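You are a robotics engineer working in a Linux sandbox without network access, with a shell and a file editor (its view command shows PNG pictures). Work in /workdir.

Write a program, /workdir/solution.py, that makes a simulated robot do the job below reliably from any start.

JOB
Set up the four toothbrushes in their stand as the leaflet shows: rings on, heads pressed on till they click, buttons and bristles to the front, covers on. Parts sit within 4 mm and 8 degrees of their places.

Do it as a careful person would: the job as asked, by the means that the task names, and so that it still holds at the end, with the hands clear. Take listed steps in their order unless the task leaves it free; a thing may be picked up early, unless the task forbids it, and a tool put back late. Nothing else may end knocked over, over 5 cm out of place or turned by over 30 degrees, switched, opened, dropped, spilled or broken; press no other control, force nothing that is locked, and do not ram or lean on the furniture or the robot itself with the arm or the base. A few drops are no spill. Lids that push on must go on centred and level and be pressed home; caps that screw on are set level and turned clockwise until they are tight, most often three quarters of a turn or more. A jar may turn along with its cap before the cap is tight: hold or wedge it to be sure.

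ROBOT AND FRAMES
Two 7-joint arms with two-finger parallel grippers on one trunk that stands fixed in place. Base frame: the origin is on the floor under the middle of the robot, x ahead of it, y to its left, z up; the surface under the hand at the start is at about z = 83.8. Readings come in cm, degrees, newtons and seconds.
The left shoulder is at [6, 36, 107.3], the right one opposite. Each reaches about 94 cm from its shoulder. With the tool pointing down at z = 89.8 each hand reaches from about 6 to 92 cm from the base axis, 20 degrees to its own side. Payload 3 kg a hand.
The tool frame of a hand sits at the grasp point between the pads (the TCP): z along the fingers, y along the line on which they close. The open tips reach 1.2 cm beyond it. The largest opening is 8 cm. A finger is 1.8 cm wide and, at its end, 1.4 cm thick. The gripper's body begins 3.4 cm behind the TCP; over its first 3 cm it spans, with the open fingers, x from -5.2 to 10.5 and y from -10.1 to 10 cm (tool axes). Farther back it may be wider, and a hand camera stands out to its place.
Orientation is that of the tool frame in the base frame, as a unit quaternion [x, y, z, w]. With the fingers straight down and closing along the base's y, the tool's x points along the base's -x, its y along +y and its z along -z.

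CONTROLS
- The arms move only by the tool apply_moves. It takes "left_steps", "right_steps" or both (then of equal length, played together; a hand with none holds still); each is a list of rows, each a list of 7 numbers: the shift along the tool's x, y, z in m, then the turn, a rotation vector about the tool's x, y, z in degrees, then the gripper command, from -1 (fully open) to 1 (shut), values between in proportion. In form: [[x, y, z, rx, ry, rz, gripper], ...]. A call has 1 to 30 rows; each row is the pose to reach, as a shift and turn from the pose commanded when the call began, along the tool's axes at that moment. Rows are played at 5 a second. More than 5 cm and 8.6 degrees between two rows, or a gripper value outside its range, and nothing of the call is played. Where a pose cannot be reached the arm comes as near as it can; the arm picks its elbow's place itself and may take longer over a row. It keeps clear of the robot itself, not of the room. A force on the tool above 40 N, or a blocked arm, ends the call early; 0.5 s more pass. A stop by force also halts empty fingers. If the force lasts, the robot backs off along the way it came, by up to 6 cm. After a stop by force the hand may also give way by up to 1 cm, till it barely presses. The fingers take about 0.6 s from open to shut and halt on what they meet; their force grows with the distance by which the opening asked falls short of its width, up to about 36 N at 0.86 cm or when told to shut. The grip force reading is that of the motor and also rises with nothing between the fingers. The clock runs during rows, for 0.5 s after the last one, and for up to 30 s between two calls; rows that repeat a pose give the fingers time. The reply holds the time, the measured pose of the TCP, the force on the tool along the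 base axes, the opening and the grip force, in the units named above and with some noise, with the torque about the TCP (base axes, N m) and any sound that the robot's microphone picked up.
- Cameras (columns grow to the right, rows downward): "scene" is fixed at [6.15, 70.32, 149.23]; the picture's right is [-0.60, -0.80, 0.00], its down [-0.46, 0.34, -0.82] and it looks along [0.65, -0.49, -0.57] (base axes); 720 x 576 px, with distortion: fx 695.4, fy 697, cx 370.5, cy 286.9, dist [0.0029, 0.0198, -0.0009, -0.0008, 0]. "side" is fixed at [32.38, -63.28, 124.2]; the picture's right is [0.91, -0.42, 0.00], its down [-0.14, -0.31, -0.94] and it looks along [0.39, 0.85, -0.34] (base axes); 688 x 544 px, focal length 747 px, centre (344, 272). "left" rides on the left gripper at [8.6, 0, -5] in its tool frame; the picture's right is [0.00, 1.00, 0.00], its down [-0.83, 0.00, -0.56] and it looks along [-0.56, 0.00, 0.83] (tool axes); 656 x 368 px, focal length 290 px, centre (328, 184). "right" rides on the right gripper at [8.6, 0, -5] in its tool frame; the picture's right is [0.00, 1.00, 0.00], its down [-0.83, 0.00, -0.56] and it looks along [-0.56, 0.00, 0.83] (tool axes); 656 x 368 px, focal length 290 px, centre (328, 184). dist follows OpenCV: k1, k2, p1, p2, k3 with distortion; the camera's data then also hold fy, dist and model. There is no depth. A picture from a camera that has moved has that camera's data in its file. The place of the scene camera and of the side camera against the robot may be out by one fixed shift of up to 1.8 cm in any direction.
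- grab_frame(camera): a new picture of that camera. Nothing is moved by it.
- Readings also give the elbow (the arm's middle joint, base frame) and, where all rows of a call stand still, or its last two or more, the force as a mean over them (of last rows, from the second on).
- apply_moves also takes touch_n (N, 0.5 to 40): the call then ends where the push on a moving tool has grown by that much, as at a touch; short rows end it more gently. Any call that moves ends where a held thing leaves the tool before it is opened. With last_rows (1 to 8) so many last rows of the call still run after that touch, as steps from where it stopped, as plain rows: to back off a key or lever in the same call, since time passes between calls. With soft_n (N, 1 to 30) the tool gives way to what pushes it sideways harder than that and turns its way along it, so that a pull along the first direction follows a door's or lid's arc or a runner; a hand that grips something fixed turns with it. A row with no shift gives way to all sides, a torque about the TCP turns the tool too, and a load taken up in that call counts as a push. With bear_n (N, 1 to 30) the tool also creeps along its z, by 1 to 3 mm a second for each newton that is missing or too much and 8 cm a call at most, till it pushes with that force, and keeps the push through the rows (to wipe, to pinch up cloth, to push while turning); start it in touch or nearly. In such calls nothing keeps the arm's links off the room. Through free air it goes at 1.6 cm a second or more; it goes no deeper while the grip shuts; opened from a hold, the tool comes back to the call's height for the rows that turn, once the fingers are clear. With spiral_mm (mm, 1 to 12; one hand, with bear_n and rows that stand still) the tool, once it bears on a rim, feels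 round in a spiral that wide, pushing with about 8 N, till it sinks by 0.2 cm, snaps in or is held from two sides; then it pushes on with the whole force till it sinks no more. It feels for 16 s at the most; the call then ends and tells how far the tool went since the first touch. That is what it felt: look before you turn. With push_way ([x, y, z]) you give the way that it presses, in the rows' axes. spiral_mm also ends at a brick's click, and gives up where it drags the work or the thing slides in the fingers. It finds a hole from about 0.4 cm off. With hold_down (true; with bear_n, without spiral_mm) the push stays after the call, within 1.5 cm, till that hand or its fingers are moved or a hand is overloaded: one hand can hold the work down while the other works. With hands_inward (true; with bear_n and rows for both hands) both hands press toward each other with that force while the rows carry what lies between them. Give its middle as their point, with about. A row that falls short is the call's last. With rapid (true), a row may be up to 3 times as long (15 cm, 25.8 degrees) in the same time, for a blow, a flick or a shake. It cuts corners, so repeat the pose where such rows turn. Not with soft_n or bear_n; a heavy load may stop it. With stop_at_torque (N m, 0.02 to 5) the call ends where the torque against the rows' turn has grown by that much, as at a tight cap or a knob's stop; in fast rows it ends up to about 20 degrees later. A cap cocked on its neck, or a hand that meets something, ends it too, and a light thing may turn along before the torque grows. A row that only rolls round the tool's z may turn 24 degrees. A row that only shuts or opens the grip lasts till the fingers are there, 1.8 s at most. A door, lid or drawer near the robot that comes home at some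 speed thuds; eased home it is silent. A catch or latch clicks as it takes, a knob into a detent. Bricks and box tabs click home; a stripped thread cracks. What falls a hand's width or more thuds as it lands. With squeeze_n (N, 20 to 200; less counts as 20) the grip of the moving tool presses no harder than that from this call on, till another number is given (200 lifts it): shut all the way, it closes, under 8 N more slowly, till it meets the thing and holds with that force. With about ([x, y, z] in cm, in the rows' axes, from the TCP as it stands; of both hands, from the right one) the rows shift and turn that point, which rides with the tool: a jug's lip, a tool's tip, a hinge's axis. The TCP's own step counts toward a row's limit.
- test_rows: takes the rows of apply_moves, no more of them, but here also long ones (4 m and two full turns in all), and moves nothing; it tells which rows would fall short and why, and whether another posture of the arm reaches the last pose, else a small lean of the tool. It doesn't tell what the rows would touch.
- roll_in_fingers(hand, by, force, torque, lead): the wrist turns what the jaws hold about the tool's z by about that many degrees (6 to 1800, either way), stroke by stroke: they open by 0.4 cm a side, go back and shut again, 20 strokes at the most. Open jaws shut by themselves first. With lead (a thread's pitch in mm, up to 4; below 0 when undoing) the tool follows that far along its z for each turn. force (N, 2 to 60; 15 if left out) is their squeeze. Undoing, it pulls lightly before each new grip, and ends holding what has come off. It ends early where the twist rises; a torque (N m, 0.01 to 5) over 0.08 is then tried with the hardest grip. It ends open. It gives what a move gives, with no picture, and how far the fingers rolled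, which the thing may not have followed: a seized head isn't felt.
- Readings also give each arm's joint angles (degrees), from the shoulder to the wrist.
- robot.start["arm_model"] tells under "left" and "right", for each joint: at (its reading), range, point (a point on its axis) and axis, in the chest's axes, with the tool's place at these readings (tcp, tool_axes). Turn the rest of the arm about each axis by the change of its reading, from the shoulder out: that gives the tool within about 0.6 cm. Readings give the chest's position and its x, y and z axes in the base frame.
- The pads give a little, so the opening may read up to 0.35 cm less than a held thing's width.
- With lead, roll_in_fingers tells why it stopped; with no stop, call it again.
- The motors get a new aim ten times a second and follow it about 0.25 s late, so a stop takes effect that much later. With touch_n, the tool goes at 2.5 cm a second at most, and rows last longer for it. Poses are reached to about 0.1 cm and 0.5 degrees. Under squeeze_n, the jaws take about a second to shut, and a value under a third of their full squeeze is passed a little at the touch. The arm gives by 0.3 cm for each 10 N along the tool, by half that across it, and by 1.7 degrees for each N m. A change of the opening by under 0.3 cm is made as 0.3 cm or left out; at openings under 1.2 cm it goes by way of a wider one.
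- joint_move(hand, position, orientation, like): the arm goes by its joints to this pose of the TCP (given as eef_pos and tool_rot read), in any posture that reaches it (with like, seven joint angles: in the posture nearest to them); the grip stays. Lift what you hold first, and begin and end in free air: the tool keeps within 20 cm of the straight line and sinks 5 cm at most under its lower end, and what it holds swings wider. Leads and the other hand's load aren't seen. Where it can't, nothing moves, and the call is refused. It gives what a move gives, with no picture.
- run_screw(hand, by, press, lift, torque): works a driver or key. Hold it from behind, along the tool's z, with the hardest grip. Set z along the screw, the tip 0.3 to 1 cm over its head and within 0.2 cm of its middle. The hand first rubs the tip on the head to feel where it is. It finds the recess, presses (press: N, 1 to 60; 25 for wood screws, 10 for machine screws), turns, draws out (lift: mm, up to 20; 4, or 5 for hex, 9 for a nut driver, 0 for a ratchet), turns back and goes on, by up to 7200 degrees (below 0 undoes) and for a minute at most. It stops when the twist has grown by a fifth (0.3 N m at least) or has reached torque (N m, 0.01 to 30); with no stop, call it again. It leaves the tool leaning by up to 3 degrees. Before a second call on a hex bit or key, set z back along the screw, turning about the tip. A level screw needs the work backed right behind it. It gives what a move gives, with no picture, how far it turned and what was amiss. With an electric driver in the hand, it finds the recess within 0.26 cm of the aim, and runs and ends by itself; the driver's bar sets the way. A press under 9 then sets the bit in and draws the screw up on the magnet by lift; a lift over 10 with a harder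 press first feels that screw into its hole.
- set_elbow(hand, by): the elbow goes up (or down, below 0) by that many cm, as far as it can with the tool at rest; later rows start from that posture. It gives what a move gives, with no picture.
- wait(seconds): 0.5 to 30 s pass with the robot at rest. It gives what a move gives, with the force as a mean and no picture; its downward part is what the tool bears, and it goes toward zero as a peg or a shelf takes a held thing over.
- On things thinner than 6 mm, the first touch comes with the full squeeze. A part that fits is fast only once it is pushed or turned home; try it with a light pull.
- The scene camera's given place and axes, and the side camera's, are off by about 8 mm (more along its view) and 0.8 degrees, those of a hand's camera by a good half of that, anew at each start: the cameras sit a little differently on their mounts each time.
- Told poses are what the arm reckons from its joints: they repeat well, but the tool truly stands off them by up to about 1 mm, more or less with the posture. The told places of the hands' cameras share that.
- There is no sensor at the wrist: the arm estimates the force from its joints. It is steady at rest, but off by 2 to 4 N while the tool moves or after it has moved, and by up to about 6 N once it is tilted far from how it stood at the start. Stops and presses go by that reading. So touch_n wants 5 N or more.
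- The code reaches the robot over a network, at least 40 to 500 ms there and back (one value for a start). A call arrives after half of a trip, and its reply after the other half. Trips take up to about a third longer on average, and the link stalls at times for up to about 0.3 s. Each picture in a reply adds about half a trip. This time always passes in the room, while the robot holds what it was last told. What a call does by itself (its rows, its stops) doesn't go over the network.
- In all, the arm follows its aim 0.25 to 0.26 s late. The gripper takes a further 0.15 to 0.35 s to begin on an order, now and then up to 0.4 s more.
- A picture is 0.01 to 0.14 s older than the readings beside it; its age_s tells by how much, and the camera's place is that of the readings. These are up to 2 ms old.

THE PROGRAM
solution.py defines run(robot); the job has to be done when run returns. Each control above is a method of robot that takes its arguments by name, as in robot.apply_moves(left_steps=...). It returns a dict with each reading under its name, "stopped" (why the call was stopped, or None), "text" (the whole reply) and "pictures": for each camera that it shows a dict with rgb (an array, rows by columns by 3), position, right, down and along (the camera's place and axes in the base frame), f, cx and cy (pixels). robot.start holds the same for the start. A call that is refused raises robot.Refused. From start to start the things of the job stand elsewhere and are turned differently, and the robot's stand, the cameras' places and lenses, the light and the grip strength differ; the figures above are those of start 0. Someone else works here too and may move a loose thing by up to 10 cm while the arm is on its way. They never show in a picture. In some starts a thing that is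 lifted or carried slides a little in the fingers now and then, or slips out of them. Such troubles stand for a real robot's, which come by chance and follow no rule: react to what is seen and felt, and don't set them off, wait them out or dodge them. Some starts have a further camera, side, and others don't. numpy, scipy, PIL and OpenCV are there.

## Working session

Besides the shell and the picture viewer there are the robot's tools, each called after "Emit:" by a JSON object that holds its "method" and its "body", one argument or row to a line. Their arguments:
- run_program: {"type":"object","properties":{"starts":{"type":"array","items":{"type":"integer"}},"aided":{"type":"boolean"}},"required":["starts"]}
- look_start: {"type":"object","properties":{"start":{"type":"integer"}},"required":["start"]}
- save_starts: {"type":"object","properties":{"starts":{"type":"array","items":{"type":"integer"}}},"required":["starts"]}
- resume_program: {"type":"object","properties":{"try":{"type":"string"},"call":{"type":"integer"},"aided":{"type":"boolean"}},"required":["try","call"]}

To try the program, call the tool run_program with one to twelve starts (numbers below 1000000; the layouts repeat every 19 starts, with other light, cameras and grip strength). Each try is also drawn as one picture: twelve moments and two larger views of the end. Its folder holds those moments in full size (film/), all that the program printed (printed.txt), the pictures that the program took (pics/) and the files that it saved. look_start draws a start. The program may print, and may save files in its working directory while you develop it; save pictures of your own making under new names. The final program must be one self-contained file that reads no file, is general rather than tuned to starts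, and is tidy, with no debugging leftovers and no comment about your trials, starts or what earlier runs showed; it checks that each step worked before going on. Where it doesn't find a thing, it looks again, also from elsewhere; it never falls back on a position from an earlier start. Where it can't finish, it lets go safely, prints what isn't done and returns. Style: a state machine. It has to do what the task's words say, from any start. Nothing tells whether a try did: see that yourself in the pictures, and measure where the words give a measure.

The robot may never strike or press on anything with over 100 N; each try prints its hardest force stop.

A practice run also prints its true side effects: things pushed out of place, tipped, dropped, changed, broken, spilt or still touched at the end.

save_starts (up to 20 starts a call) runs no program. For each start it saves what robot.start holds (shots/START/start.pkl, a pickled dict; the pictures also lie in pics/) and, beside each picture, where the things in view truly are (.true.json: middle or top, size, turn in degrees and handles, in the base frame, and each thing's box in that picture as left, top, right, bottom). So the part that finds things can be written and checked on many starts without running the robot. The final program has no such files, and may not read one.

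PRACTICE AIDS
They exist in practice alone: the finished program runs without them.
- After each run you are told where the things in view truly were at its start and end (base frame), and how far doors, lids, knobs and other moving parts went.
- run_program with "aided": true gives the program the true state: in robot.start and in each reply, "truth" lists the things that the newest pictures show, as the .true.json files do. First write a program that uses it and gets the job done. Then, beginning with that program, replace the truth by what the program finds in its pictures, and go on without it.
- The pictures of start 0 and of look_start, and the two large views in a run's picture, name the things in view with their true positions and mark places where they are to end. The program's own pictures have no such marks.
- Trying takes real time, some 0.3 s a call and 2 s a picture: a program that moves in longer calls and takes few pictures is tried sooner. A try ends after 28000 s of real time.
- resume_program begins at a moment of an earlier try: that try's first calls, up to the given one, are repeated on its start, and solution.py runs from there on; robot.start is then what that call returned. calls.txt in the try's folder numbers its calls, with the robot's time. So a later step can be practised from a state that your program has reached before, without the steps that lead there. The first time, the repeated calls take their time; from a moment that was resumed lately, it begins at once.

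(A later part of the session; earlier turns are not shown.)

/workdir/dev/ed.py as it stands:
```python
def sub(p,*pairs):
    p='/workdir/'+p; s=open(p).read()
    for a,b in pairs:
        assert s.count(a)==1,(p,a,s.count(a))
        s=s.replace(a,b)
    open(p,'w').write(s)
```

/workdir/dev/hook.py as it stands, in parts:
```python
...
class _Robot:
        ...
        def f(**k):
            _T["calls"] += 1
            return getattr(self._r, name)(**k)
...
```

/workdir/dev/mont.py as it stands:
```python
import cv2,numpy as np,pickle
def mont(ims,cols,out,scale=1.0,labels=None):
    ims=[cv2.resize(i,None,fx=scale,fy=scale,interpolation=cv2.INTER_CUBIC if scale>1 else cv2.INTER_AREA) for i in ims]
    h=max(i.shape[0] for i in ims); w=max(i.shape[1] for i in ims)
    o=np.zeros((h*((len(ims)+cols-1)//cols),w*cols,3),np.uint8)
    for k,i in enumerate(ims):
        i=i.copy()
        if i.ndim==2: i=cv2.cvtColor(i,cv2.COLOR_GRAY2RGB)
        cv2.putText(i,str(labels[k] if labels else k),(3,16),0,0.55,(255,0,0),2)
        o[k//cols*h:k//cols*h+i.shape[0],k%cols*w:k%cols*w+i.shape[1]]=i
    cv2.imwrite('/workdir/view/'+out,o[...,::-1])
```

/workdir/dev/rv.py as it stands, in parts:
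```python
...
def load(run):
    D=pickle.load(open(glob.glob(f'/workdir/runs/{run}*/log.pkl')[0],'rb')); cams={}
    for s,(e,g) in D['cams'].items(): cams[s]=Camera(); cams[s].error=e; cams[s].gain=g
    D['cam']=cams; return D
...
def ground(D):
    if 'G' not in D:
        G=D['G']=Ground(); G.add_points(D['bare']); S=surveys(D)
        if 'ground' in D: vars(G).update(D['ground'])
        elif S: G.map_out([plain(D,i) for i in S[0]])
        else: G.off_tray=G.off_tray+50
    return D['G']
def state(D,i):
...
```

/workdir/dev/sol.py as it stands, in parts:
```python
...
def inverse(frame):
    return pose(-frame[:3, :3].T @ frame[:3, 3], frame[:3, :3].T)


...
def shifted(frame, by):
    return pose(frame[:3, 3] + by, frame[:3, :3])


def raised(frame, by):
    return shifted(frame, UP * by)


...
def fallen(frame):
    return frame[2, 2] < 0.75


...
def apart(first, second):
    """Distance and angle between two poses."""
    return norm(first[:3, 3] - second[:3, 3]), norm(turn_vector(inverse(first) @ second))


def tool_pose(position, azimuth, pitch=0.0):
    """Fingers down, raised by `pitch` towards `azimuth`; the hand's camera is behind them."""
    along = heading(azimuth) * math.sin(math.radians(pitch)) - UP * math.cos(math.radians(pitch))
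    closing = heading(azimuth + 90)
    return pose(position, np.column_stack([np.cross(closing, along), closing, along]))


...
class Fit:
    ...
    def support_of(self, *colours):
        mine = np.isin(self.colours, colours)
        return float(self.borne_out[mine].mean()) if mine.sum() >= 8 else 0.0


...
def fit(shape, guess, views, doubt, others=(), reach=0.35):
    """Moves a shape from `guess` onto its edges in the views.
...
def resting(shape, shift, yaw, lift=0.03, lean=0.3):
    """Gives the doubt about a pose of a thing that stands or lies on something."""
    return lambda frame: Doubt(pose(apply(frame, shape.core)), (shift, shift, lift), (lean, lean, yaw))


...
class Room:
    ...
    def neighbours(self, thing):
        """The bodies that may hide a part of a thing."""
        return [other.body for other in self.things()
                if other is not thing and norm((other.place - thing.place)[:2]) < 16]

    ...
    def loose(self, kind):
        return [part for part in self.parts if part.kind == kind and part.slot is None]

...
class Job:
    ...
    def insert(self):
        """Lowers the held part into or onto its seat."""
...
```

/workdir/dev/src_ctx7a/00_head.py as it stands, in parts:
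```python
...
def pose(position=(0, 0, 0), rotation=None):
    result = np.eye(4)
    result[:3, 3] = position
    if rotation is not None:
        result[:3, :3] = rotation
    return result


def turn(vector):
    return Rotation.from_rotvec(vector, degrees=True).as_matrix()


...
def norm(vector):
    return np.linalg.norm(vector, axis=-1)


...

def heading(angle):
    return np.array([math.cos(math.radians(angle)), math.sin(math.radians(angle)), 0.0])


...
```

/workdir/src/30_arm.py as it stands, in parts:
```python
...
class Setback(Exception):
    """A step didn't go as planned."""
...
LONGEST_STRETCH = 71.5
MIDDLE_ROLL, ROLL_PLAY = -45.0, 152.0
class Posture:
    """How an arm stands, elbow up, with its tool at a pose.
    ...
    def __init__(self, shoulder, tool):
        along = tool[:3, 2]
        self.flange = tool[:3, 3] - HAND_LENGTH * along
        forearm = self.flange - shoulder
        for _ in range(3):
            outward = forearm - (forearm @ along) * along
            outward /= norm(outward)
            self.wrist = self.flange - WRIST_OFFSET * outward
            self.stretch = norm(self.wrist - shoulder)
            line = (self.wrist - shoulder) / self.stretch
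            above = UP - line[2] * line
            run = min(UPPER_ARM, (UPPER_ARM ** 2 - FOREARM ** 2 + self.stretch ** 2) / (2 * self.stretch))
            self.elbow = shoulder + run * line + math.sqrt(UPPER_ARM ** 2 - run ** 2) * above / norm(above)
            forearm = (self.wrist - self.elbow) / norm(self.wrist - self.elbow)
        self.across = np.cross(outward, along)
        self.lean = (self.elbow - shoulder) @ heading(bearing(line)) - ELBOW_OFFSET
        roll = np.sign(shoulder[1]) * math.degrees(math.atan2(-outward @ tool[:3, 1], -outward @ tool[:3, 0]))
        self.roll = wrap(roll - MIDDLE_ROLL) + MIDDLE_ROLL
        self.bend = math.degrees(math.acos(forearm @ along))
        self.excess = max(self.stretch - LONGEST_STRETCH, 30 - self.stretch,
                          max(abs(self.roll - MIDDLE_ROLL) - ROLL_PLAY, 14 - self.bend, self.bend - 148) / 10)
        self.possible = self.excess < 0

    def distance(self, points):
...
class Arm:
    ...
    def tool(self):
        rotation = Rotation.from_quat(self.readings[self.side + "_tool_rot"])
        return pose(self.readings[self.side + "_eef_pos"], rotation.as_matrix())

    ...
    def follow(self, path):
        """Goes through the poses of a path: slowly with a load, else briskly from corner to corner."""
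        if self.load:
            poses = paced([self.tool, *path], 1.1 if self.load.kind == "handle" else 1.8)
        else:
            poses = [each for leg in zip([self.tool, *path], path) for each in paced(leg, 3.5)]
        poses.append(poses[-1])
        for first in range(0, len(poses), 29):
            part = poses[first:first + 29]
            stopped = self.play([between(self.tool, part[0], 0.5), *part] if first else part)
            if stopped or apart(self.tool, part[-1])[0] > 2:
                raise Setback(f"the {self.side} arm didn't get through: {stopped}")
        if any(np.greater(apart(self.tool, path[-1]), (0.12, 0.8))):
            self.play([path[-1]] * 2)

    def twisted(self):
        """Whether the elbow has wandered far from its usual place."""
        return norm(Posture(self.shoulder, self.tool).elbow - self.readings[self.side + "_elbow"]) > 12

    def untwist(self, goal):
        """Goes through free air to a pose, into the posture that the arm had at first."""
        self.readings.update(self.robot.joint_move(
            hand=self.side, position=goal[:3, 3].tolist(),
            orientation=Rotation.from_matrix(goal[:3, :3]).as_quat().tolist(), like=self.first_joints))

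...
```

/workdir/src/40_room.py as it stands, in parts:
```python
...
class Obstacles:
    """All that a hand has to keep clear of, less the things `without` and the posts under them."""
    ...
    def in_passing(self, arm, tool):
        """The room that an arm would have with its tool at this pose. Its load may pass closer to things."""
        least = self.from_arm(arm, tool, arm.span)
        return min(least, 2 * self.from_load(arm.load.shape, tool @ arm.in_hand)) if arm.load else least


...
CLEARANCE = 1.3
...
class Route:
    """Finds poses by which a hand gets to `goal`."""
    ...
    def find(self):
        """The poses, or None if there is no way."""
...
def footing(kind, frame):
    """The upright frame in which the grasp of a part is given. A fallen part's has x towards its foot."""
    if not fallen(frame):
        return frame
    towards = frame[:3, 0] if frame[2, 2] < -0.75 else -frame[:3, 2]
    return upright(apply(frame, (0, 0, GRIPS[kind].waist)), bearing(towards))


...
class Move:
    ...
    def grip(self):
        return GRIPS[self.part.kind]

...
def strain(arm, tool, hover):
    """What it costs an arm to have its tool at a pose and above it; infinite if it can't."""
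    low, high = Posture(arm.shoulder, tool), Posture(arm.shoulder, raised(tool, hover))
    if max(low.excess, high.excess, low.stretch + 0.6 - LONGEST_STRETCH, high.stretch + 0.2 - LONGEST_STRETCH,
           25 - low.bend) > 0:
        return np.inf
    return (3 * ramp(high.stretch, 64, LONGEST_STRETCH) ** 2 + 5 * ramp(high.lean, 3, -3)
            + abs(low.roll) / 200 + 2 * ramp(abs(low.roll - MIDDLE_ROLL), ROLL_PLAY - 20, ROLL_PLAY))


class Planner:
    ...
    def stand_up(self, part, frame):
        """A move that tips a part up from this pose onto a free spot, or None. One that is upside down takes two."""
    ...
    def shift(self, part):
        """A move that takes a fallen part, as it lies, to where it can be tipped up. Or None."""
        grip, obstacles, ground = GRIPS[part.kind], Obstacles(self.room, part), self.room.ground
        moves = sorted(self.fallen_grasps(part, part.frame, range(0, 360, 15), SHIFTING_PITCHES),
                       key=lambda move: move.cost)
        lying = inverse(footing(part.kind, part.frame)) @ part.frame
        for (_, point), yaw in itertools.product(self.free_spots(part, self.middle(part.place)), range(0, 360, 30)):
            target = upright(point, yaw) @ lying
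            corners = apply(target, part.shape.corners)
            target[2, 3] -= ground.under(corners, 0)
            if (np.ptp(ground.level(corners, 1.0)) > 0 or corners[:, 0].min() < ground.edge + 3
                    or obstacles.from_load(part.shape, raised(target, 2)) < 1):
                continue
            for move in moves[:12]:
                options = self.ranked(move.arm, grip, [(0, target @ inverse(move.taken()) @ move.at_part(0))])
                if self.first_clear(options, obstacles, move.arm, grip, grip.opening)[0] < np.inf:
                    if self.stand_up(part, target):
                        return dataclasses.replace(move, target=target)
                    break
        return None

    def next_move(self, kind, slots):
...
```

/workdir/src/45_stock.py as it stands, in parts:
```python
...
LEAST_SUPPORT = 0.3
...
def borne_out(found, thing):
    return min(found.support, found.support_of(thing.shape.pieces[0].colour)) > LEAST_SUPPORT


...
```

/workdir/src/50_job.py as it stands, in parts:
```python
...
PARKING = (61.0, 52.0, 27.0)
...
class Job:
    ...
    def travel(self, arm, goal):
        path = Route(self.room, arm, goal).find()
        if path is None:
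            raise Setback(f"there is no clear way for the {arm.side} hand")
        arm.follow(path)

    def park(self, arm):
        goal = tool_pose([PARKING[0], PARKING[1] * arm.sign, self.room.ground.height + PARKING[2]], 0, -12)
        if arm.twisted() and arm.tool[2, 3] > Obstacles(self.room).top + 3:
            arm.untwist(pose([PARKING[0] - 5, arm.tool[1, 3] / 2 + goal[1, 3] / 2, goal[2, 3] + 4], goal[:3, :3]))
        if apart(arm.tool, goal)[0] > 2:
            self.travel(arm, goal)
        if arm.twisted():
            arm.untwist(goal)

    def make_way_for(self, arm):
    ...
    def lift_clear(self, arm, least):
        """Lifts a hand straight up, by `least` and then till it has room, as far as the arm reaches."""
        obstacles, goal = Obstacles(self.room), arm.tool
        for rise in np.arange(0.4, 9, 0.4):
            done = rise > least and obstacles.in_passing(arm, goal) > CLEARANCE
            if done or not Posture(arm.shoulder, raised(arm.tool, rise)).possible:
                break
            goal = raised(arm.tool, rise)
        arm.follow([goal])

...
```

```bash
cd /workdir; for r in 021_start2 021_start7 020_start2 020_start5 020_start7 020_start12; do echo "## $r"; grep -h "!!\|regain\|^end\|left the" runs/$r/dev.txt 2>/dev/null| cut -c1-200; done; cat dev/t7.py
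```

```text
## 021_start2
      play t=100.5 {} n=5 at [85.34 47.36 99.35] left [-0.02  0.04 -0.  ] F [-0.1  1.   1.6] gap 0.42 heard '' row 5 (left hand): the held thing left the tool
  !! grasp Setback('the purple handle slid in the fingers')
  regain
end t=922 cpu=126 pics=90 setbacks=1
## 021_start7
end t=718 cpu=79 pics=61 setbacks=0
## 020_start2
      play t=300.6 {} n=30 at [79.55 32.97 97.46] left [-2.76 19.62 -5.05] F [-0.1 -1.3  0.8] gap 0.0 heard 'thud' row 5 (left hand): the held thing left the tool
  !! carry Setback('the green ring slipped out of the fingers')
      play t=519.3 {} n=28 at [70.57  3.76 90.22] left [ 0.01 -0.21  0.35] F [ 2.5 -1.3  0.2] gap 0.0 heard '' row 25 (right hand): the held thing left the tool
  !! carry Setback('the head slipped out of the fingers')
      play t=766.3 {} n=29 at [ 81.98   3.37 100.79] left [-0.19 -9.74 -4.06] F [ 0.1 -0.6  1.1] gap 0.0 heard 'thud' row 16 (left hand): the held thing left the tool
  !! carry Setback('the head slipped out of the fingers')
  !! choose Setback('no head that is still needed was found within reach')
  !! choose Setback('no head that is still needed was found within reach')
end t=1405 cpu=540 pics=169 setbacks=5
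## 020_start5
## 020_start7
      play t=208.7 {} n=29 at [66.72 36.87 99.46] left [-1.03 16.26  1.58] F [1.7 0.6 0.7] gap 0.0 heard '' row 12 (left hand): the held thing left the tool
  !! carry Setback('the purple handle slipped out of the fingers')
      play t=370.6 {} n=5 at [70.5  43.41 99.28] left [ 0.01  0.   -0.03] F [ 0.9  0.7 -1.6] gap 0.45 heard '' row 5 (left hand): the held thing left the tool
  !! grasp Setback('the black handle slid in the fingers')
  regain
  !! choose Setback('no handle that is still needed was found within reach')
  !! choose Setback('no handle that is still needed was found within reach')
end t=1308 cpu=345 pics=163 setbacks=4
## 020_start12
"""offline: how often can a randomly fallen part be stood up: t7.py kind n runs"""
import sys; sys.path.insert(0,'/workdir/dev')
from t5 import *
def why(R,a,goal):
    r=Route(R,a,goal); print('  WHY',a.side,'load',a.load,[ (t[:3,3].round(1),round(bearing(t[:3,1])-90),round(math.degrees(math.acos(-t[2,2]))),round(Posture(a.shoulder,t).roll),round(r.obstacles.in_passing(a,t),2)) for t in (a.tool,goal)])
    ways=([r.low_way()] if a.load else [])+list(r.high_ways())[:400:90]
    for path in ways:
        P=[t for x,y in zip([r.start,*path],path) for t in stations(x,y)[1:]]; e=[Posture(a.shoulder,t).excess for t in P]; s=[r.shortfall(t,.3) for t in P]
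        print('     n',len(P),'excess %.1f@%d'%(max(e),np.argmax(e)),'short %.2f@%d'%(max(s),np.argmax(s)))
kind,n=sys.argv[1],int(sys.argv[2]); rng=np.random.default_rng(1); tot=collections.Counter()
for name,D in runs(sys.argv[3:]):
    R=mkroom(D); G=R.ground
    for k in KINDS[:KINDS.index(kind)+1]:
        for sl in (SLOTS if k!=kind else (0,2)):
            p=next(p for p in R.loose(k) if p.colour==R.colours[k][sl]); p.frame=R.seat(k,sl); p.slot=sl
    p=R.loose(kind)[0]; home=p.frame[:3,3].copy(); A=[FA('left'),FA('right')]; out=[]
    while len(out)<n:
        seat=R.seat(kind,1)[:3,3]; pl=(seat+(home-seat)*rng.uniform(0,1)**2)[:2]+rng.normal(size=2)*5
        if kind=='cover':
            r=[turn((180,0,0)),turn((0,90,0))][rng.random()<.8]; f=upright([*pl,0],rng.uniform(0,360))@pose(rotation=r)@pose(-p.shape.middle); f=raised(f,-G.under(apply(f,p.shape.corners),0))
        else: f=laid(p.shape,pl,rng.uniform(0,360),rng.uniform(0,360),G)
        O=Obstacles(R,p); c=apply(f,p.shape.corners)
        if O.from_load(p.shape,f)<0.1 or c[:,0].min()<G.edge or R.stand.shape.distance(apply(inverse(R.stand.frame),c))<0.05: continue
        p.frame=f; t0=time.process_time(); P=Planner(R,A,[]); m=P.stand_up(p,f); how='up'
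        if not m: m=P.shift(p); how='shift' if m else 'NONE'
        if m:
            a=m.arm; a.gap=m.grip.opening+m.wider; a.tool=FA(a.side).tool
            if not Route(R,a,m.at_part(m.grip.hover)).find(): how+='!go'; why(R,a,m.at_part(m.grip.hover))
            R.parts.remove(p); a.load=p; a.in_hand=inverse(m.at_part(0))@m.taken(); a.gap=m.grip.width; a.tool=m.at_part(1.0)
            if not Route(R,a,m.before_target()).find(): how+='!carry'; why(R,a,m.before_target())
            R.parts.append(p); a.load=None
        tot[how]+=1; loc=apply(inverse(R.stand.frame),footing(kind,f)[:3,3])
        out.append(f"{how}({loc[0]:.0f},{loc[1]:.0f})"+(f"o{abs(m.oblique):.0f}" if m and m.oblique else '')+f" {time.process_time()-t0:.0f}s")
    print(name,R.stand.frame[:2,3].round(),'edge %.0f'%G.edge,' | '.join(out),flush=True)
print(kind,dict(tot))
```

```bash
cd /workdir; cat dev/util.py | head -30; cat dev/t5.py | head -40; python3 - <<'E'
import pickle
s=pickle.load(open('shots/0/start.pkl','rb'))
for j in s['arm_model']['right']['joints'] if 'joints' in s['arm_model']['right'] else s['arm_model']['right']: print(j)
E
```

```text
import sys,pickle,glob,time; sys.path.insert(0,'/workdir/dev')
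import sol
from sol import *
from mont import mont
np.set_printoptions(precision=3,suppress=True,linewidth=170)
def toolof(l,h): return pose(l[h+'_eef_pos'],Rotation.from_quat(l[h+'_tool_rot']).as_matrix())
def mkview(l,cams): h=l['cam']; return View(l['pictures'][h],cams[h],toolof(l,h),l[h+'_finger_gap'])
def tframe(t): return upright([t['centre'][0],t['centre'][1],t['foot_top_z'][0]],t['yaw']-90)
def tshape(t):
    n=t['name']; c=n.split()[0]
    return shape_of(n.split()[-1],{'head':'bristle','stand':'white'}.get(n.split()[-1],c))
def draw(view,items,scale=4,pad=14,others=(),size=None):
    P=[];ok=[]
    for shape,frame in items:
        pts,px,nr,inner,outer=outline(view,shape,frame,others)
        if len(px):
            o,w=edge_candidates(view,px,nr,inner,outer,2); P.append(px); ok.append(((np.abs(o)<1)&(w>.15)).any(1))
    if not P: return np.zeros((50,50,3),np.uint8)
    P=np.vstack(P); ok=np.concatenate(ok)
    a=np.maximum(P.min(0).astype(int)-pad,0); b=np.minimum(P.max(0).astype(int)+pad,view.size)
    if size: scale=size/max(b-a)
    im=cv2.resize(view.raw[a[1]:b[1],a[0]:b[0]],None,fx=scale,fy=scale,interpolation=cv2.INTER_CUBIC)
    for p,k in zip((P-a+.5)*scale-.5,ok): cv2.circle(im,tuple(np.round(p).astype(int)),1,(0,255,0) if k else (255,0,0),-1)
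    return im
"""offline planner test on the logged first survey of runs (or on shots): t5.py run-globs"""
import sys; sys.path.insert(0,'/workdir/dev')
from reg import *
import os
class FA:
    span=property(lambda s:s.gap)
    def __init__(s,side):
        s.side=side; s.sign=1 if side=='left' else -1; s.shoulder=np.array([6,36*s.sign,107.3]); s.load=None; s.gap=8
        s.tool=tool_pose((61,52*s.sign,111),0,-12)
    def held_body(s): return (s.load.shape, s.tool@s.in_hand)
def dbg(R,a,goal):
    O=Obstacles(R)
    for t in (a.tool,goal):
        P=Posture(a.shoulder,t); print('   ',t[:3,3],bearing(t[:3,1])-90,'stretch',P.stretch,'roll',P.roll,P.possible,'clear',O.in_passing(a,t),P.distance(O.points))
def mkroom(D):
    i=next(i for i,l in enumerate(D['log']) if l['state']=='approach'); R,a,v=state(D,i); R.note_posts(); return R
def play(R,name,paths=None):
    A=[FA('left'),FA('right')]; out=[]; t0=time.process_time(); tr=0
    while R.open_steps():
        kind=R.open_steps()[0][0]; m=Planner(R,A,[]).next_move(kind,[sl for k,sl in R.open_steps() if k==kind])
        if not m: out.append(kind+' NONE'); break
        a=m.arm; o=[x for x in A if x is not a][0]; o.tool=FA(o.side).tool; p=m.part; g=m.grip; a.gap=g.opening; fl=''
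        hov=m.at_part(g.hover); t1=time.process_time()
        if not Route(R,a,hov).find(): fl+='!go'; dbg(R,a,hov)
        R.parts.remove(p); a.load=p; a.in_hand=inverse(m.at_part(0))@p.frame; a.gap=g.width; a.tool=m.at_part(g.lift)
        goal=m.before_target(); rt=Route(R,a,goal); r=rt.find(); tr+=time.process_time()-t1
        if not r: fl+='!carry'; dbg(R,a,goal)
        else:
            P=paced([a.tool,*r],1.1 if kind=='handle' else 1.8); C=[apply(x@a.in_hand,p.shape.corners) for x in P]
            Z=np.array([R.ground.under(c,0) for c in C]); fl+=f" n{len(Z)} z{Z.min():.1f}/{np.median(Z):.1f}/{Z.max():.1f}"+(' HIGH' if len(r)<5 else '')
            if paths is not None: paths.append((kind,np.array([c.mean(0) for c in C]),Z))
        d=m.target; a.tool=m.at_target(g.hover); a.load=None; p.frame=d; p.slot=None if m.relay else m.slot; R.parts.append(p)
        out.append(f"{kind[:2]}{'R%s'%d[:2,3].round() if m.relay else m.slot}{a.side[0]} {wrap(m.way[2]-180):.0f}/{m.way[3]:.0f} c{m.cost:.0f}{fl}")
        if len(out)>26: break
    out=[o for o in out if o[:2] in os.environ.get('K','ha ri he co') or 'NONE' in o or '!' in o or 'R' in o[:3]]
    print(name,'edge %.0f'%R.ground.edge,'cpu',round(time.process_time()-t0),round(tr),' | '.join(out),flush=True)
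if __name__=='__main__':
    for name,D in runs(sys.argv[1:]):
        play(mkroom(D),name)
at
range
point
axis
slides
tcp
tool_axes
```

```bash
cd /workdir; export OMP_NUM_THREADS=1; python3 dev/ed.py 2>/dev/null; python3 - <<'E'
import sys; sys.path.insert(0,'dev')
from ed import sub
sub('src/30_arm.py',
('''        self.bend = math.degrees(math.acos(forearm @ along))
        self.excess = max(self.stretch - LONGEST_STRETCH, 30 - self.stretch,
                          max(abs(self.roll - MIDDLE_ROLL) - ROLL_PLAY, 14 - self.bend, self.bend - 148) / 10)
''','''        self.bend = math.degrees(math.acos(forearm @ along))
        self.swivel = angle_between(np.cross(forearm, along), np.cross(forearm, shoulder - self.elbow))
        self.excess = max(self.stretch - LONGEST_STRETCH, 30 - self.stretch, (self.swivel - 135) / 10,
                          max(abs(self.roll - MIDDLE_ROLL) - ROLL_PLAY, 14 - self.bend, self.bend - 148) / 10)
'''),
('''self.bend = math.degrees(math.acos(forearm @ along))''','''self.bend = angle_between(forearm, along)'''))
sub('src/00_head.py',
('''def heading(angle):''','''def angle_between(first, second):
    return math.degrees(math.atan2(norm(np.cross(first, second)), first @ second))


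def heading(angle):'''))
E
python3 dev/build.py; cat > /tmp/fk.py <<'E'
import sys; sys.path.insert(0,'/workdir/dev')
from util import *
s=pickle.load(open('shots/0/start.pkl','rb')); M=s['arm_model']['right']; print(M['range'],M['at'])
def fk(q):
    T=np.eye(4)
    for a,p,ax,x in zip(M['at'],M['point'],M['axis'],q):
        T=T@pose(p)@pose(rotation=turn(np.array(ax)*(x-a)))@pose(-np.array(p))
    t=T@pose(M['tcp'],np.array(M['tool_axes']).T); t[:3,3]+=s['chest position']; return t
S=np.array([6,-36,107.3]); rng=np.random.default_rng(0)
print(fk(M['at']))
Q=[[45.6, 47.3, -0.4, 78.7, -163.4, 25.7, 12.3]]+[[rng.uniform(0,50),rng.uniform(20,60),0,rng.uniform(50,100),rng.uniform(-160,160),rng.uniform(-20,100),rng.uniform(-100,100)] for _ in range(22)]
for q in Q:
    t=fk(q); P=Posture(S,t); print(np.round(q),t[:3,3].round(),'bend %.0f swivel %.0f roll %.0f'%(P.bend,P.swivel,P.roll))
E
python3 /tmp/fk.py
```

```text
[[-164.0, 164.0], [-99.0, 99.0], [-164.0, 164.0], [6.0, 174.0], [-164.0, 164.0], [-33.0, 179.0], [-209.0, 119.0]] [6.15, -5.54, 5.45, 110.4, 0.54, 75.12, 11.44]
[[ -1.     0.    -0.    58.07]
 [  0.     1.    -0.   -25.07]
 [  0.    -0.    -1.   116.95]
 [  0.     0.     0.     1.  ]]
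[  46.   47.   -0.   79. -163.   26.   12.] [65. 23. 94.] bend 16 swivel 162 roll -6
[  32.   31.    0.   52. -155.   78.   83.] [ 71.  -5. 161.] bend 68 swivel 153 roll 78
[ 30.  49.   0.  77. 139.  78. -99.] [ 72.  17. 109.] bend 70 swivel 138 roll -92
[  43.   21.    0.   86. -104.   84.    8.] [ 70.  -2. 131.] bend 81 swivel 103 roll -2
[  15.   37.    0.   51. -120.   60.   29.] [ 88. -26. 144.] bend 56 swivel 115 roll 19
[ 31.  35.   0. 100. 154.  62.  30.] [ 71.  10. 103.] bend 52 swivel 151 roll 37
[ 34.  36.   0.  57.  71.  43. -38.] [ 72.  18. 132.] bend 47 swivel 63 roll -26
[ 24.  56.   0.  97. -46.  49. -36.] [ 63. -18.  67.] bend 57 swivel 39 roll -45
[ 30.  34.   0.  70. 125.   7.  25.] [ 81.   1. 120.] bend 13 swivel 141 roll 115
[  4.  53.   0.  89. -83.  85. -88.] [ 72. -51.  84.] bend 87 swivel 82 roll -99
[ 17.  26.   0.  73.  95.   8. -90.] [ 86. -18. 131.] bend 11 swivel 94 roll -28
[20. 28.  0. 55. 26. 16. 34.] [ 82.  -9. 150.] bend 26 swivel 19 roll 43
[  10.   58.    0.   68. -126.   55.   85.] [ 93. -31.  96.] bend 50 swivel 121 roll 74
[ 22.  58.   0.  75. -24.  54.  99.] [ 74. -14.  76.] bend 66 swivel 21 roll 94
[47. 38.  0. 88. -1. 44. 57.] [56. 19. 92.] bend 56 swivel 1 roll 57
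[ 21.  49.   0.  86. 138.  -6.  46.] [ 74. -18.  81.] bend 6 swivel 177 roll -180
[ 46.  59.   0.  51. 116.  98.  91.] [ 46.  35. 119.] bend 93 swivel 117 roll 100
[  7.  59.   0.  94. 103.  38. -54.] [ 72. -22.  67.] bend 36 swivel 93 roll -35
[40. 57.  0. 63. 12. 33. 86.] [71. 20. 91.] bend 45 swivel 10 roll 89
[   2.   49.    0.   81. -151.   66.  -97.] [ 91. -40. 103.] bend 57 swivel 149 roll -103
[  38.   41.    0.   96. -139.   81.  -87.] [ 75.   2. 105.] bend 73 swivel 138 roll -94
[ 17.  37.   0.  98.  20.  11. -52.] [ 80. -15.  93.] bend 23 swivel 12 roll -43
[ 44.  29.   0.  56. -68.  50.  11.] [ 70.  13. 140.] bend 55 swivel 62 roll -0
```

```bash
cd /workdir; export OMP_NUM_THREADS=1; python3 - <<'E'
import sys; sys.path.insert(0,'dev')
from ed import sub
sub('src/30_arm.py',
('''            if stopped or apart(self.tool, part[-1])[0] > 2:
                raise Setback(f"the {self.side} arm didn't get through: {stopped}")''',
'''            if stopped or any(np.greater(apart(self.tool, part[-1]), (2, 8))):
                raise Setback(f"the {self.side} arm didn't get through: {stopped or 'it fell short'}")'''))
sub('src/40_room.py',
('''           25 - low.bend) > 0:''','''           25 - low.bend, max(low.swivel, high.swivel) - 120) > 0:'''),
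('''        lying = inverse(footing(part.kind, part.frame)) @ part.frame
''','''        lying, best = inverse(footing(part.kind, part.frame)) @ part.frame, (0, None)
'''),
('''                    if self.stand_up(part, target):
                        return dataclasses.replace(move, target=target)
                    break
        return None
''','''                    rolled = (shifted(target, by * grip.girth * heading(yaw + 90)) for by in (0, -0.5, 0.5))
                    chances = len(list(itertools.takewhile(lambda frame: self.stand_up(part, frame), rolled)))
                    best = max(best, (chances, dataclasses.replace(move, target=target)), key=lambda each: each[0])
                    break
            if best[0] == 3:
                break
        return best[1]
'''),
('''        """A move that takes a fallen part, as it lies, to where it can be tipped up. Or None."""''',
'''        """A move that takes a fallen part, as it lies, to where it can be tipped up even if it rolls. Or None."""'''))
sub('src/50_job.py',
('''        goal = tool_pose([PARKING[0], PARKING[1] * arm.sign, self.room.ground.height + PARKING[2]], 0, -12)
        if arm.twisted() and arm.tool[2, 3] > Obstacles(self.room).top + 3:
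            arm.untwist(pose([PARKING[0] - 5, arm.tool[1, 3] / 2 + goal[1, 3] / 2, goal[2, 3] + 4], goal[:3, :3]))
        if apart(arm.tool, goal)[0] > 2:
            self.travel(arm, goal)
        if arm.twisted():
            arm.untwist(goal)
''','''        """Takes a hand out of the way; by its joints, from over everything, if there is no other way."""
        goal = tool_pose([PARKING[0], PARKING[1] * arm.sign, self.room.ground.height + PARKING[2]], 0, -12)
        if arm.twisted() or Route(self.room, arm, goal).find() is None:
            (x, y, z), top = arm.tool[:3, 3], Obstacles(self.room).top
            self.lift_clear(arm, least=top + 2 - z)
            arm.follow([pose((min(x, PARKING[0] + 5), y, max(z, top + 7)), arm.tool[:3, :3])])
            arm.untwist(shifted(goal, (-5, (y - goal[1, 3]) / 2, 4)))
        if apart(arm.tool, goal)[0] > 2:
            self.travel(arm, goal)
        if arm.twisted():
            arm.untwist(goal)
'''),
('''        for rise in np.arange(0.4, 9, 0.4):
            done = rise > least and obstacles.in_passing(arm, goal) > CLEARANCE
            if done or not Posture(arm.shoulder, raised(arm.tool, rise)).possible:
                break
''','''        for rise in np.arange(0.4, max(least, 0) + 6, 0.4):
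            done = rise > least and obstacles.in_passing(arm, goal) > CLEARANCE
            if done or Posture(arm.shoulder, raised(arm.tool, rise)).stretch > LONGEST_STRETCH:
                break
'''))
E
python3 dev/build.py; python3 dev/rv.py 026_start0 197 249 188 193; cat dev/zv.py
```

```text
"""zoomed logged views round the part worked on: zv.py RUN i..."""
import sys; sys.path.insert(0,'/workdir/dev')
from rv import *
def target(R,a,v,l):
    if a.load: return a.held_body()
    th=min(R.parts,key=lambda p:norm(apply(p.frame,(0,0,GRIPS[p.kind].heights[0]+GRIPS[p.kind].hover))-v.tool[:3,3])); return th.body
def crop(v,body,B,half=55,size=340,edges=True):
    S=size/(2*half); c=v.project(apply(body[1],body[0].middle))[0].astype(int); c=np.clip(c,half,v.size-half)
    im=cv2.resize(v.raw[c[1]-half:c[1]+half,c[0]-half:c[0]+half],(size,size),interpolation=cv2.INTER_CUBIC)
    if edges:
        pts,px,nr,inner,outer=outline(v,*body,[o for o in B if o[1] is not body[1]])
        if len(px):
            o,w=edge_candidates(v,px,nr,inner,outer,2); ok=((np.abs(o)<1)&(w>.15)).any(1)
            for p,k in zip((px-c+half+.5)*S-.5,ok): cv2.circle(im,tuple(np.round(p).astype(int)),1,(0,255,0) if k else (255,0,0),-1)
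    return im
if __name__=='__main__':
    D=load(sys.argv[1]); ims=[]
    for i in map(int,sys.argv[2:]):
        R,a,v=state(D,i); v.load=None; b=target(R,a,v,D['log'][i])
        ims.append(np.vstack([crop(v,b,R.bodies(),edges=e) for e in (False,True)]))
    save(np.hstack(ims))
```

View /tmp/v.png

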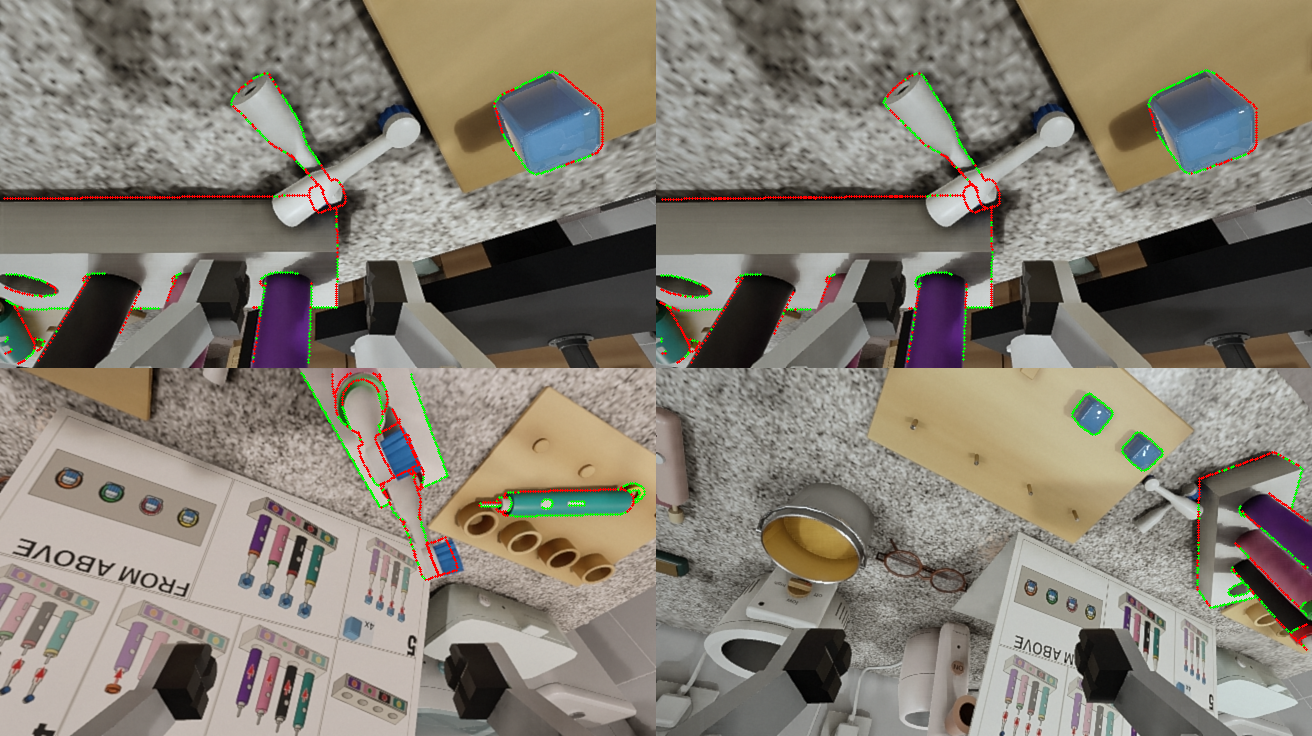

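```bash
cd /workdir; export OMP_NUM_THREADS=1; sed -n '/^def head_pieces/,/^def /p;/^def shape_of/,/^def /p' src/10_shapes.py | head -70; cat > /tmp/a.py <<'E'
import sys; sys.path.insert(0,'/workdir/dev')
from rv import *
D=load('026_start0')
for i in (197,223,249):
    R,a,v=state(D,i); p=[p for p in R.loose('head')][0]
    d=resting(p.shape,0.5,8,.15,1.5); f=fit(p.shape,p.frame,[v],d(p.frame),R.neighbours(p),reach=.5)
    print(f.support,f.count,{c:(round(f.support_of(c),2),int((f.colours==c).sum())) for c in set(f.colours)},(f.frame-p.frame)[:3,3])
E
python3 /tmp/a.py
```

```text
def shape_of(kind, colour):
    makers = {"handle": handle_shape, "ring": ring_shape, "head": head_shape, "cover": cover_shape,
              "stand": stand_shape}
    return makers[kind](colour)


@functools.cache
def post_shape(radius, height):
0.5976331360946746 169 {np.str_('white'): (0.67, 150), np.str_('bristle'): (0.0, 19)} [-0.162  0.145 -0.173]
0.6666666666666666 177 {np.str_('white'): (0.72, 158), np.str_('bristle'): (0.26, 19)} [ 0.067  0.008 -0.089]
0.5833333333333334 168 {np.str_('white'): (0.66, 149), np.str_('bristle'): (0.0, 19)} [-0.307  0.178 -0.236]
```

```bash
cd /workdir; sed -n '/^def head_shape/,/^def cover_shape/p' src/10_shapes.py; sed -n '/^class Fit/,/^def /p' src/20_vision.py | head -40
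```

```text
def head_shape(colour):
    return Shape([
        Piece(colour, disc(0.69, 0.27, 1.04, 0, BRISTLE_HEIGHT)),
        Piece("white", lathe((0, 0.89), (2.2, 0.76), (3.3, 0.42))),
        Piece("white", lathe((3.3, 0.42), (4.4, 0.37))),
        Piece("white", lathe((4.4, 0.37), (5.9, 0.3))),
        Piece("white", disc(0.69, -0.3, 0.27, 0, BRISTLE_HEIGHT))], step=0.3)


def cover_shape(colour):
class Fit:
    """A fitted pose. `support` is the share of its edges that the pictures bear out."""

    def __init__(self, frame, borne_out, colours):
        self.frame = frame
        self.borne_out = borne_out
        self.colours = colours
        self.count = len(borne_out)
        self.support = self.support_of(*set(colours) - {"opening", "mouth"})
        self.score = 0.0

    def support_of(self, *colours):
        mine = np.isin(self.colours, colours)
        return float(self.borne_out[mine].mean()) if mine.sum() >= 8 else 0.0


class Doubt:
    """How far off a pose may be: shifts along and turns about the axes of the frame `about`."""

    def __init__(self, about, shifts, turns):
        self.about = about
        self.sizes = np.array([*shifts, *turns], float)


def fit(shape, guess, views, doubt, others=(), reach=0.35):
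```

```bash
cd /workdir; export OMP_NUM_THREADS=1; python3 - <<'E'
import sys; sys.path.insert(0,'dev')
from ed import sub
sub('src/45_stock.py',
('''    return min(found.support, found.support_of(thing.shape.pieces[0].colour)) > LEAST_SUPPORT
''','''    """Whether a fit shows the thing with its own colour. A head that has fallen may hide its bristles."""
    own = found.support - 0.2 if fallen(found.frame) else found.support_of(thing.shape.pieces[0].colour)
    return min(found.support, own) > LEAST_SUPPORT
'''))
E
python3 dev/t5.py '023*' 021_start2 2>&1 | cut -c1-400 | tail; python3 dev/build.py dev/hook.py
```

```text
023_start14 edge 65 cpu 101 28 ha3l 0/25 c2 n70 z0.5/1.2/4.4 | ha2l 0/25 c2 n44 z0.5/2.7/4.4 | ha1l 0/20 c2 n63 z0.5/1.3/4.4 | ha0l 0/10 c2 n33 z0.5/2.7/4.4 | ri3l 0/20 c2 n45 z0.9/2.2/16.6 | ri2l 0/20 c2 n54 z0.8/2.3/16.6 | ri1l 0/10 c2 n29 z0.9/6.4/16.6 | ri0l 0/10 c2 n36 z0.7/2.0/16.6 | heR[74. 13.]r 22/25 c7 n27 z0.5/0.7/2.9 | heR[74.  8.]r -22/20 c6 n29 z0.5/0.5/2.9 | he3r 22/35 c9 n25 z1.3/5
023_start15 edge 65 cpu 80 26 ha3l 0/30 c2 n70 z0.5/1.2/4.4 | ha2l 0/30 c3 n45 z0.5/2.7/4.4 | ha1l 0/25 c2 n63 z0.5/1.4/4.4 | ha0l 0/20 c2 n32 z0.5/2.7/4.4 | ri3l 0/30 c4 n43 z0.8/1.9/16.6 | ri2l 0/20 c3 n57 z0.9/2.3/16.6 | ri1l 0/20 c2 n29 z0.9/5.2/16.6 | ri0l 0/20 c2 n31 z0.9/5.3/16.9 | he0r 22/35 c8 n48 z3.0/15.8/16.6 HIGH | he3r 68/30 c6 n15 z2.9/10.4/16.6 | heR[73.  0.]r -22/10 c11 n36 z0.5/3
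023_start16 edge 60 cpu 75 31 ha0l 0/10 c1 n34 z0.5/2.6/4.4 | ha1l 0/10 c2 n59 z0.5/1.5/4.4 | ha2l 0/0 c1 n38 z0.5/2.7/4.4 | ha3l 0/0 c1 n65 z0.5/1.2/4.4 | ri0l 0/0 c2 n32 z0.9/5.0/16.8 | ri1l 0/0 c2 n25 z0.9/9.8/16.8 | ri3l 0/0 c2 n41 z0.9/4.9/16.8 | ri2l 0/0 c2 n48 z0.9/2.4/16.8 | heR[68. 12.]r -22/10 c7 n47 z0.5/4.6/8.9 | he1r 22/30 c4 n45 z0.5/8.1/16.6 | he2r 22/25 c3 n23 z3.0/12.3/16.6 | he3r
023_start17 edge 65 cpu 116 30 ha3l 0/30 c2 n74 z0.5/1.1/4.4 | ha2l 0/30 c3 n28 z2.6/4.2/4.4 | ha1l 0/25 c3 n57 z0.5/2.7/4.4 | ha0l 0/10 c2 n31 z0.5/2.7/4.4 | ri3l 0/20 c3 n55 z0.9/8.0/16.6 | ri2l 0/10 c2 n60 z1.1/8.1/16.6 | ri1l 0/10 c2 n30 z1.9/7.4/16.6 | ri0l 0/0 c1 n30 z1.0/9.5/17.0 | heR[74.  1.]r 68/30 c9 n12 z0.8/1.9/2.9 | he2r 22/30 c6 n30 z0.5/7.2/16.6 | heR[72.  7.]r 22/20 c8 n43 z0.5/0.
021_start2 edge 65 cpu 54 27 ha3l 0/30 c2 n75 z0.5/1.2/4.4 | ha2l 0/25 c2 n52 z0.5/2.2/4.4 | ha1l 0/25 c3 n56 z0.5/2.7/4.4 | ha0l 0/20 c2 n33 z0.5/2.7/4.4 | ri3l 0/25 c3 n46 z0.9/4.0/16.6 | ri1l 0/10 c3 n28 z0.5/7.4/16.6 | ri2l 0/20 c3 n50 z0.7/1.7/16.6 | ri0l 0/10 c2 n35 z0.6/2.0/16.6 | heR[75. 12.]r 68/30 c8 n18 z0.7/1.5/3.3 | heR[76.  7.]r 22/25 c7 n30 z0.2/0.9/2.9 | he3r 22/35 c9 n33 z0.5/2.9/
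```

```bash
cd /workdir; ls runs | tail -5; grep -c "" solution.py; grep -n "dev hook\|DROP" solution.py | head; cat dev/build.py; cat dev/pr.sh 2>/dev/null
```

```text
023_start17
024_start17
025_start16
026_start0
026_start3
2421
2308:# ---- dev hook
import glob,sys
src=''.join(open(f).read() for f in sorted(glob.glob('/workdir/src/*.py')))
open('/workdir/dev/sol.py','w').write(src)
if len(sys.argv)>1:
    open('/workdir/solution.py','w').write(src+''.join('\n\n'+open(f).read() for f in sys.argv[1:] if f!='final'))
#!/bin/bash
grep -v "text: *$" /workdir/runs/$1/printed.txt | grep -v "^ *\[\]$" | sed 's/stop stopped in row \([0-9]*\) (\(left\|right\) hand): \(.\{25\}\).*/STOP \1 \3/; s/ M \[[^]]*\]//; s/stop None//; s/toothbrush //; s/white brush //; s/blue brush //' | cut -c1-190
```

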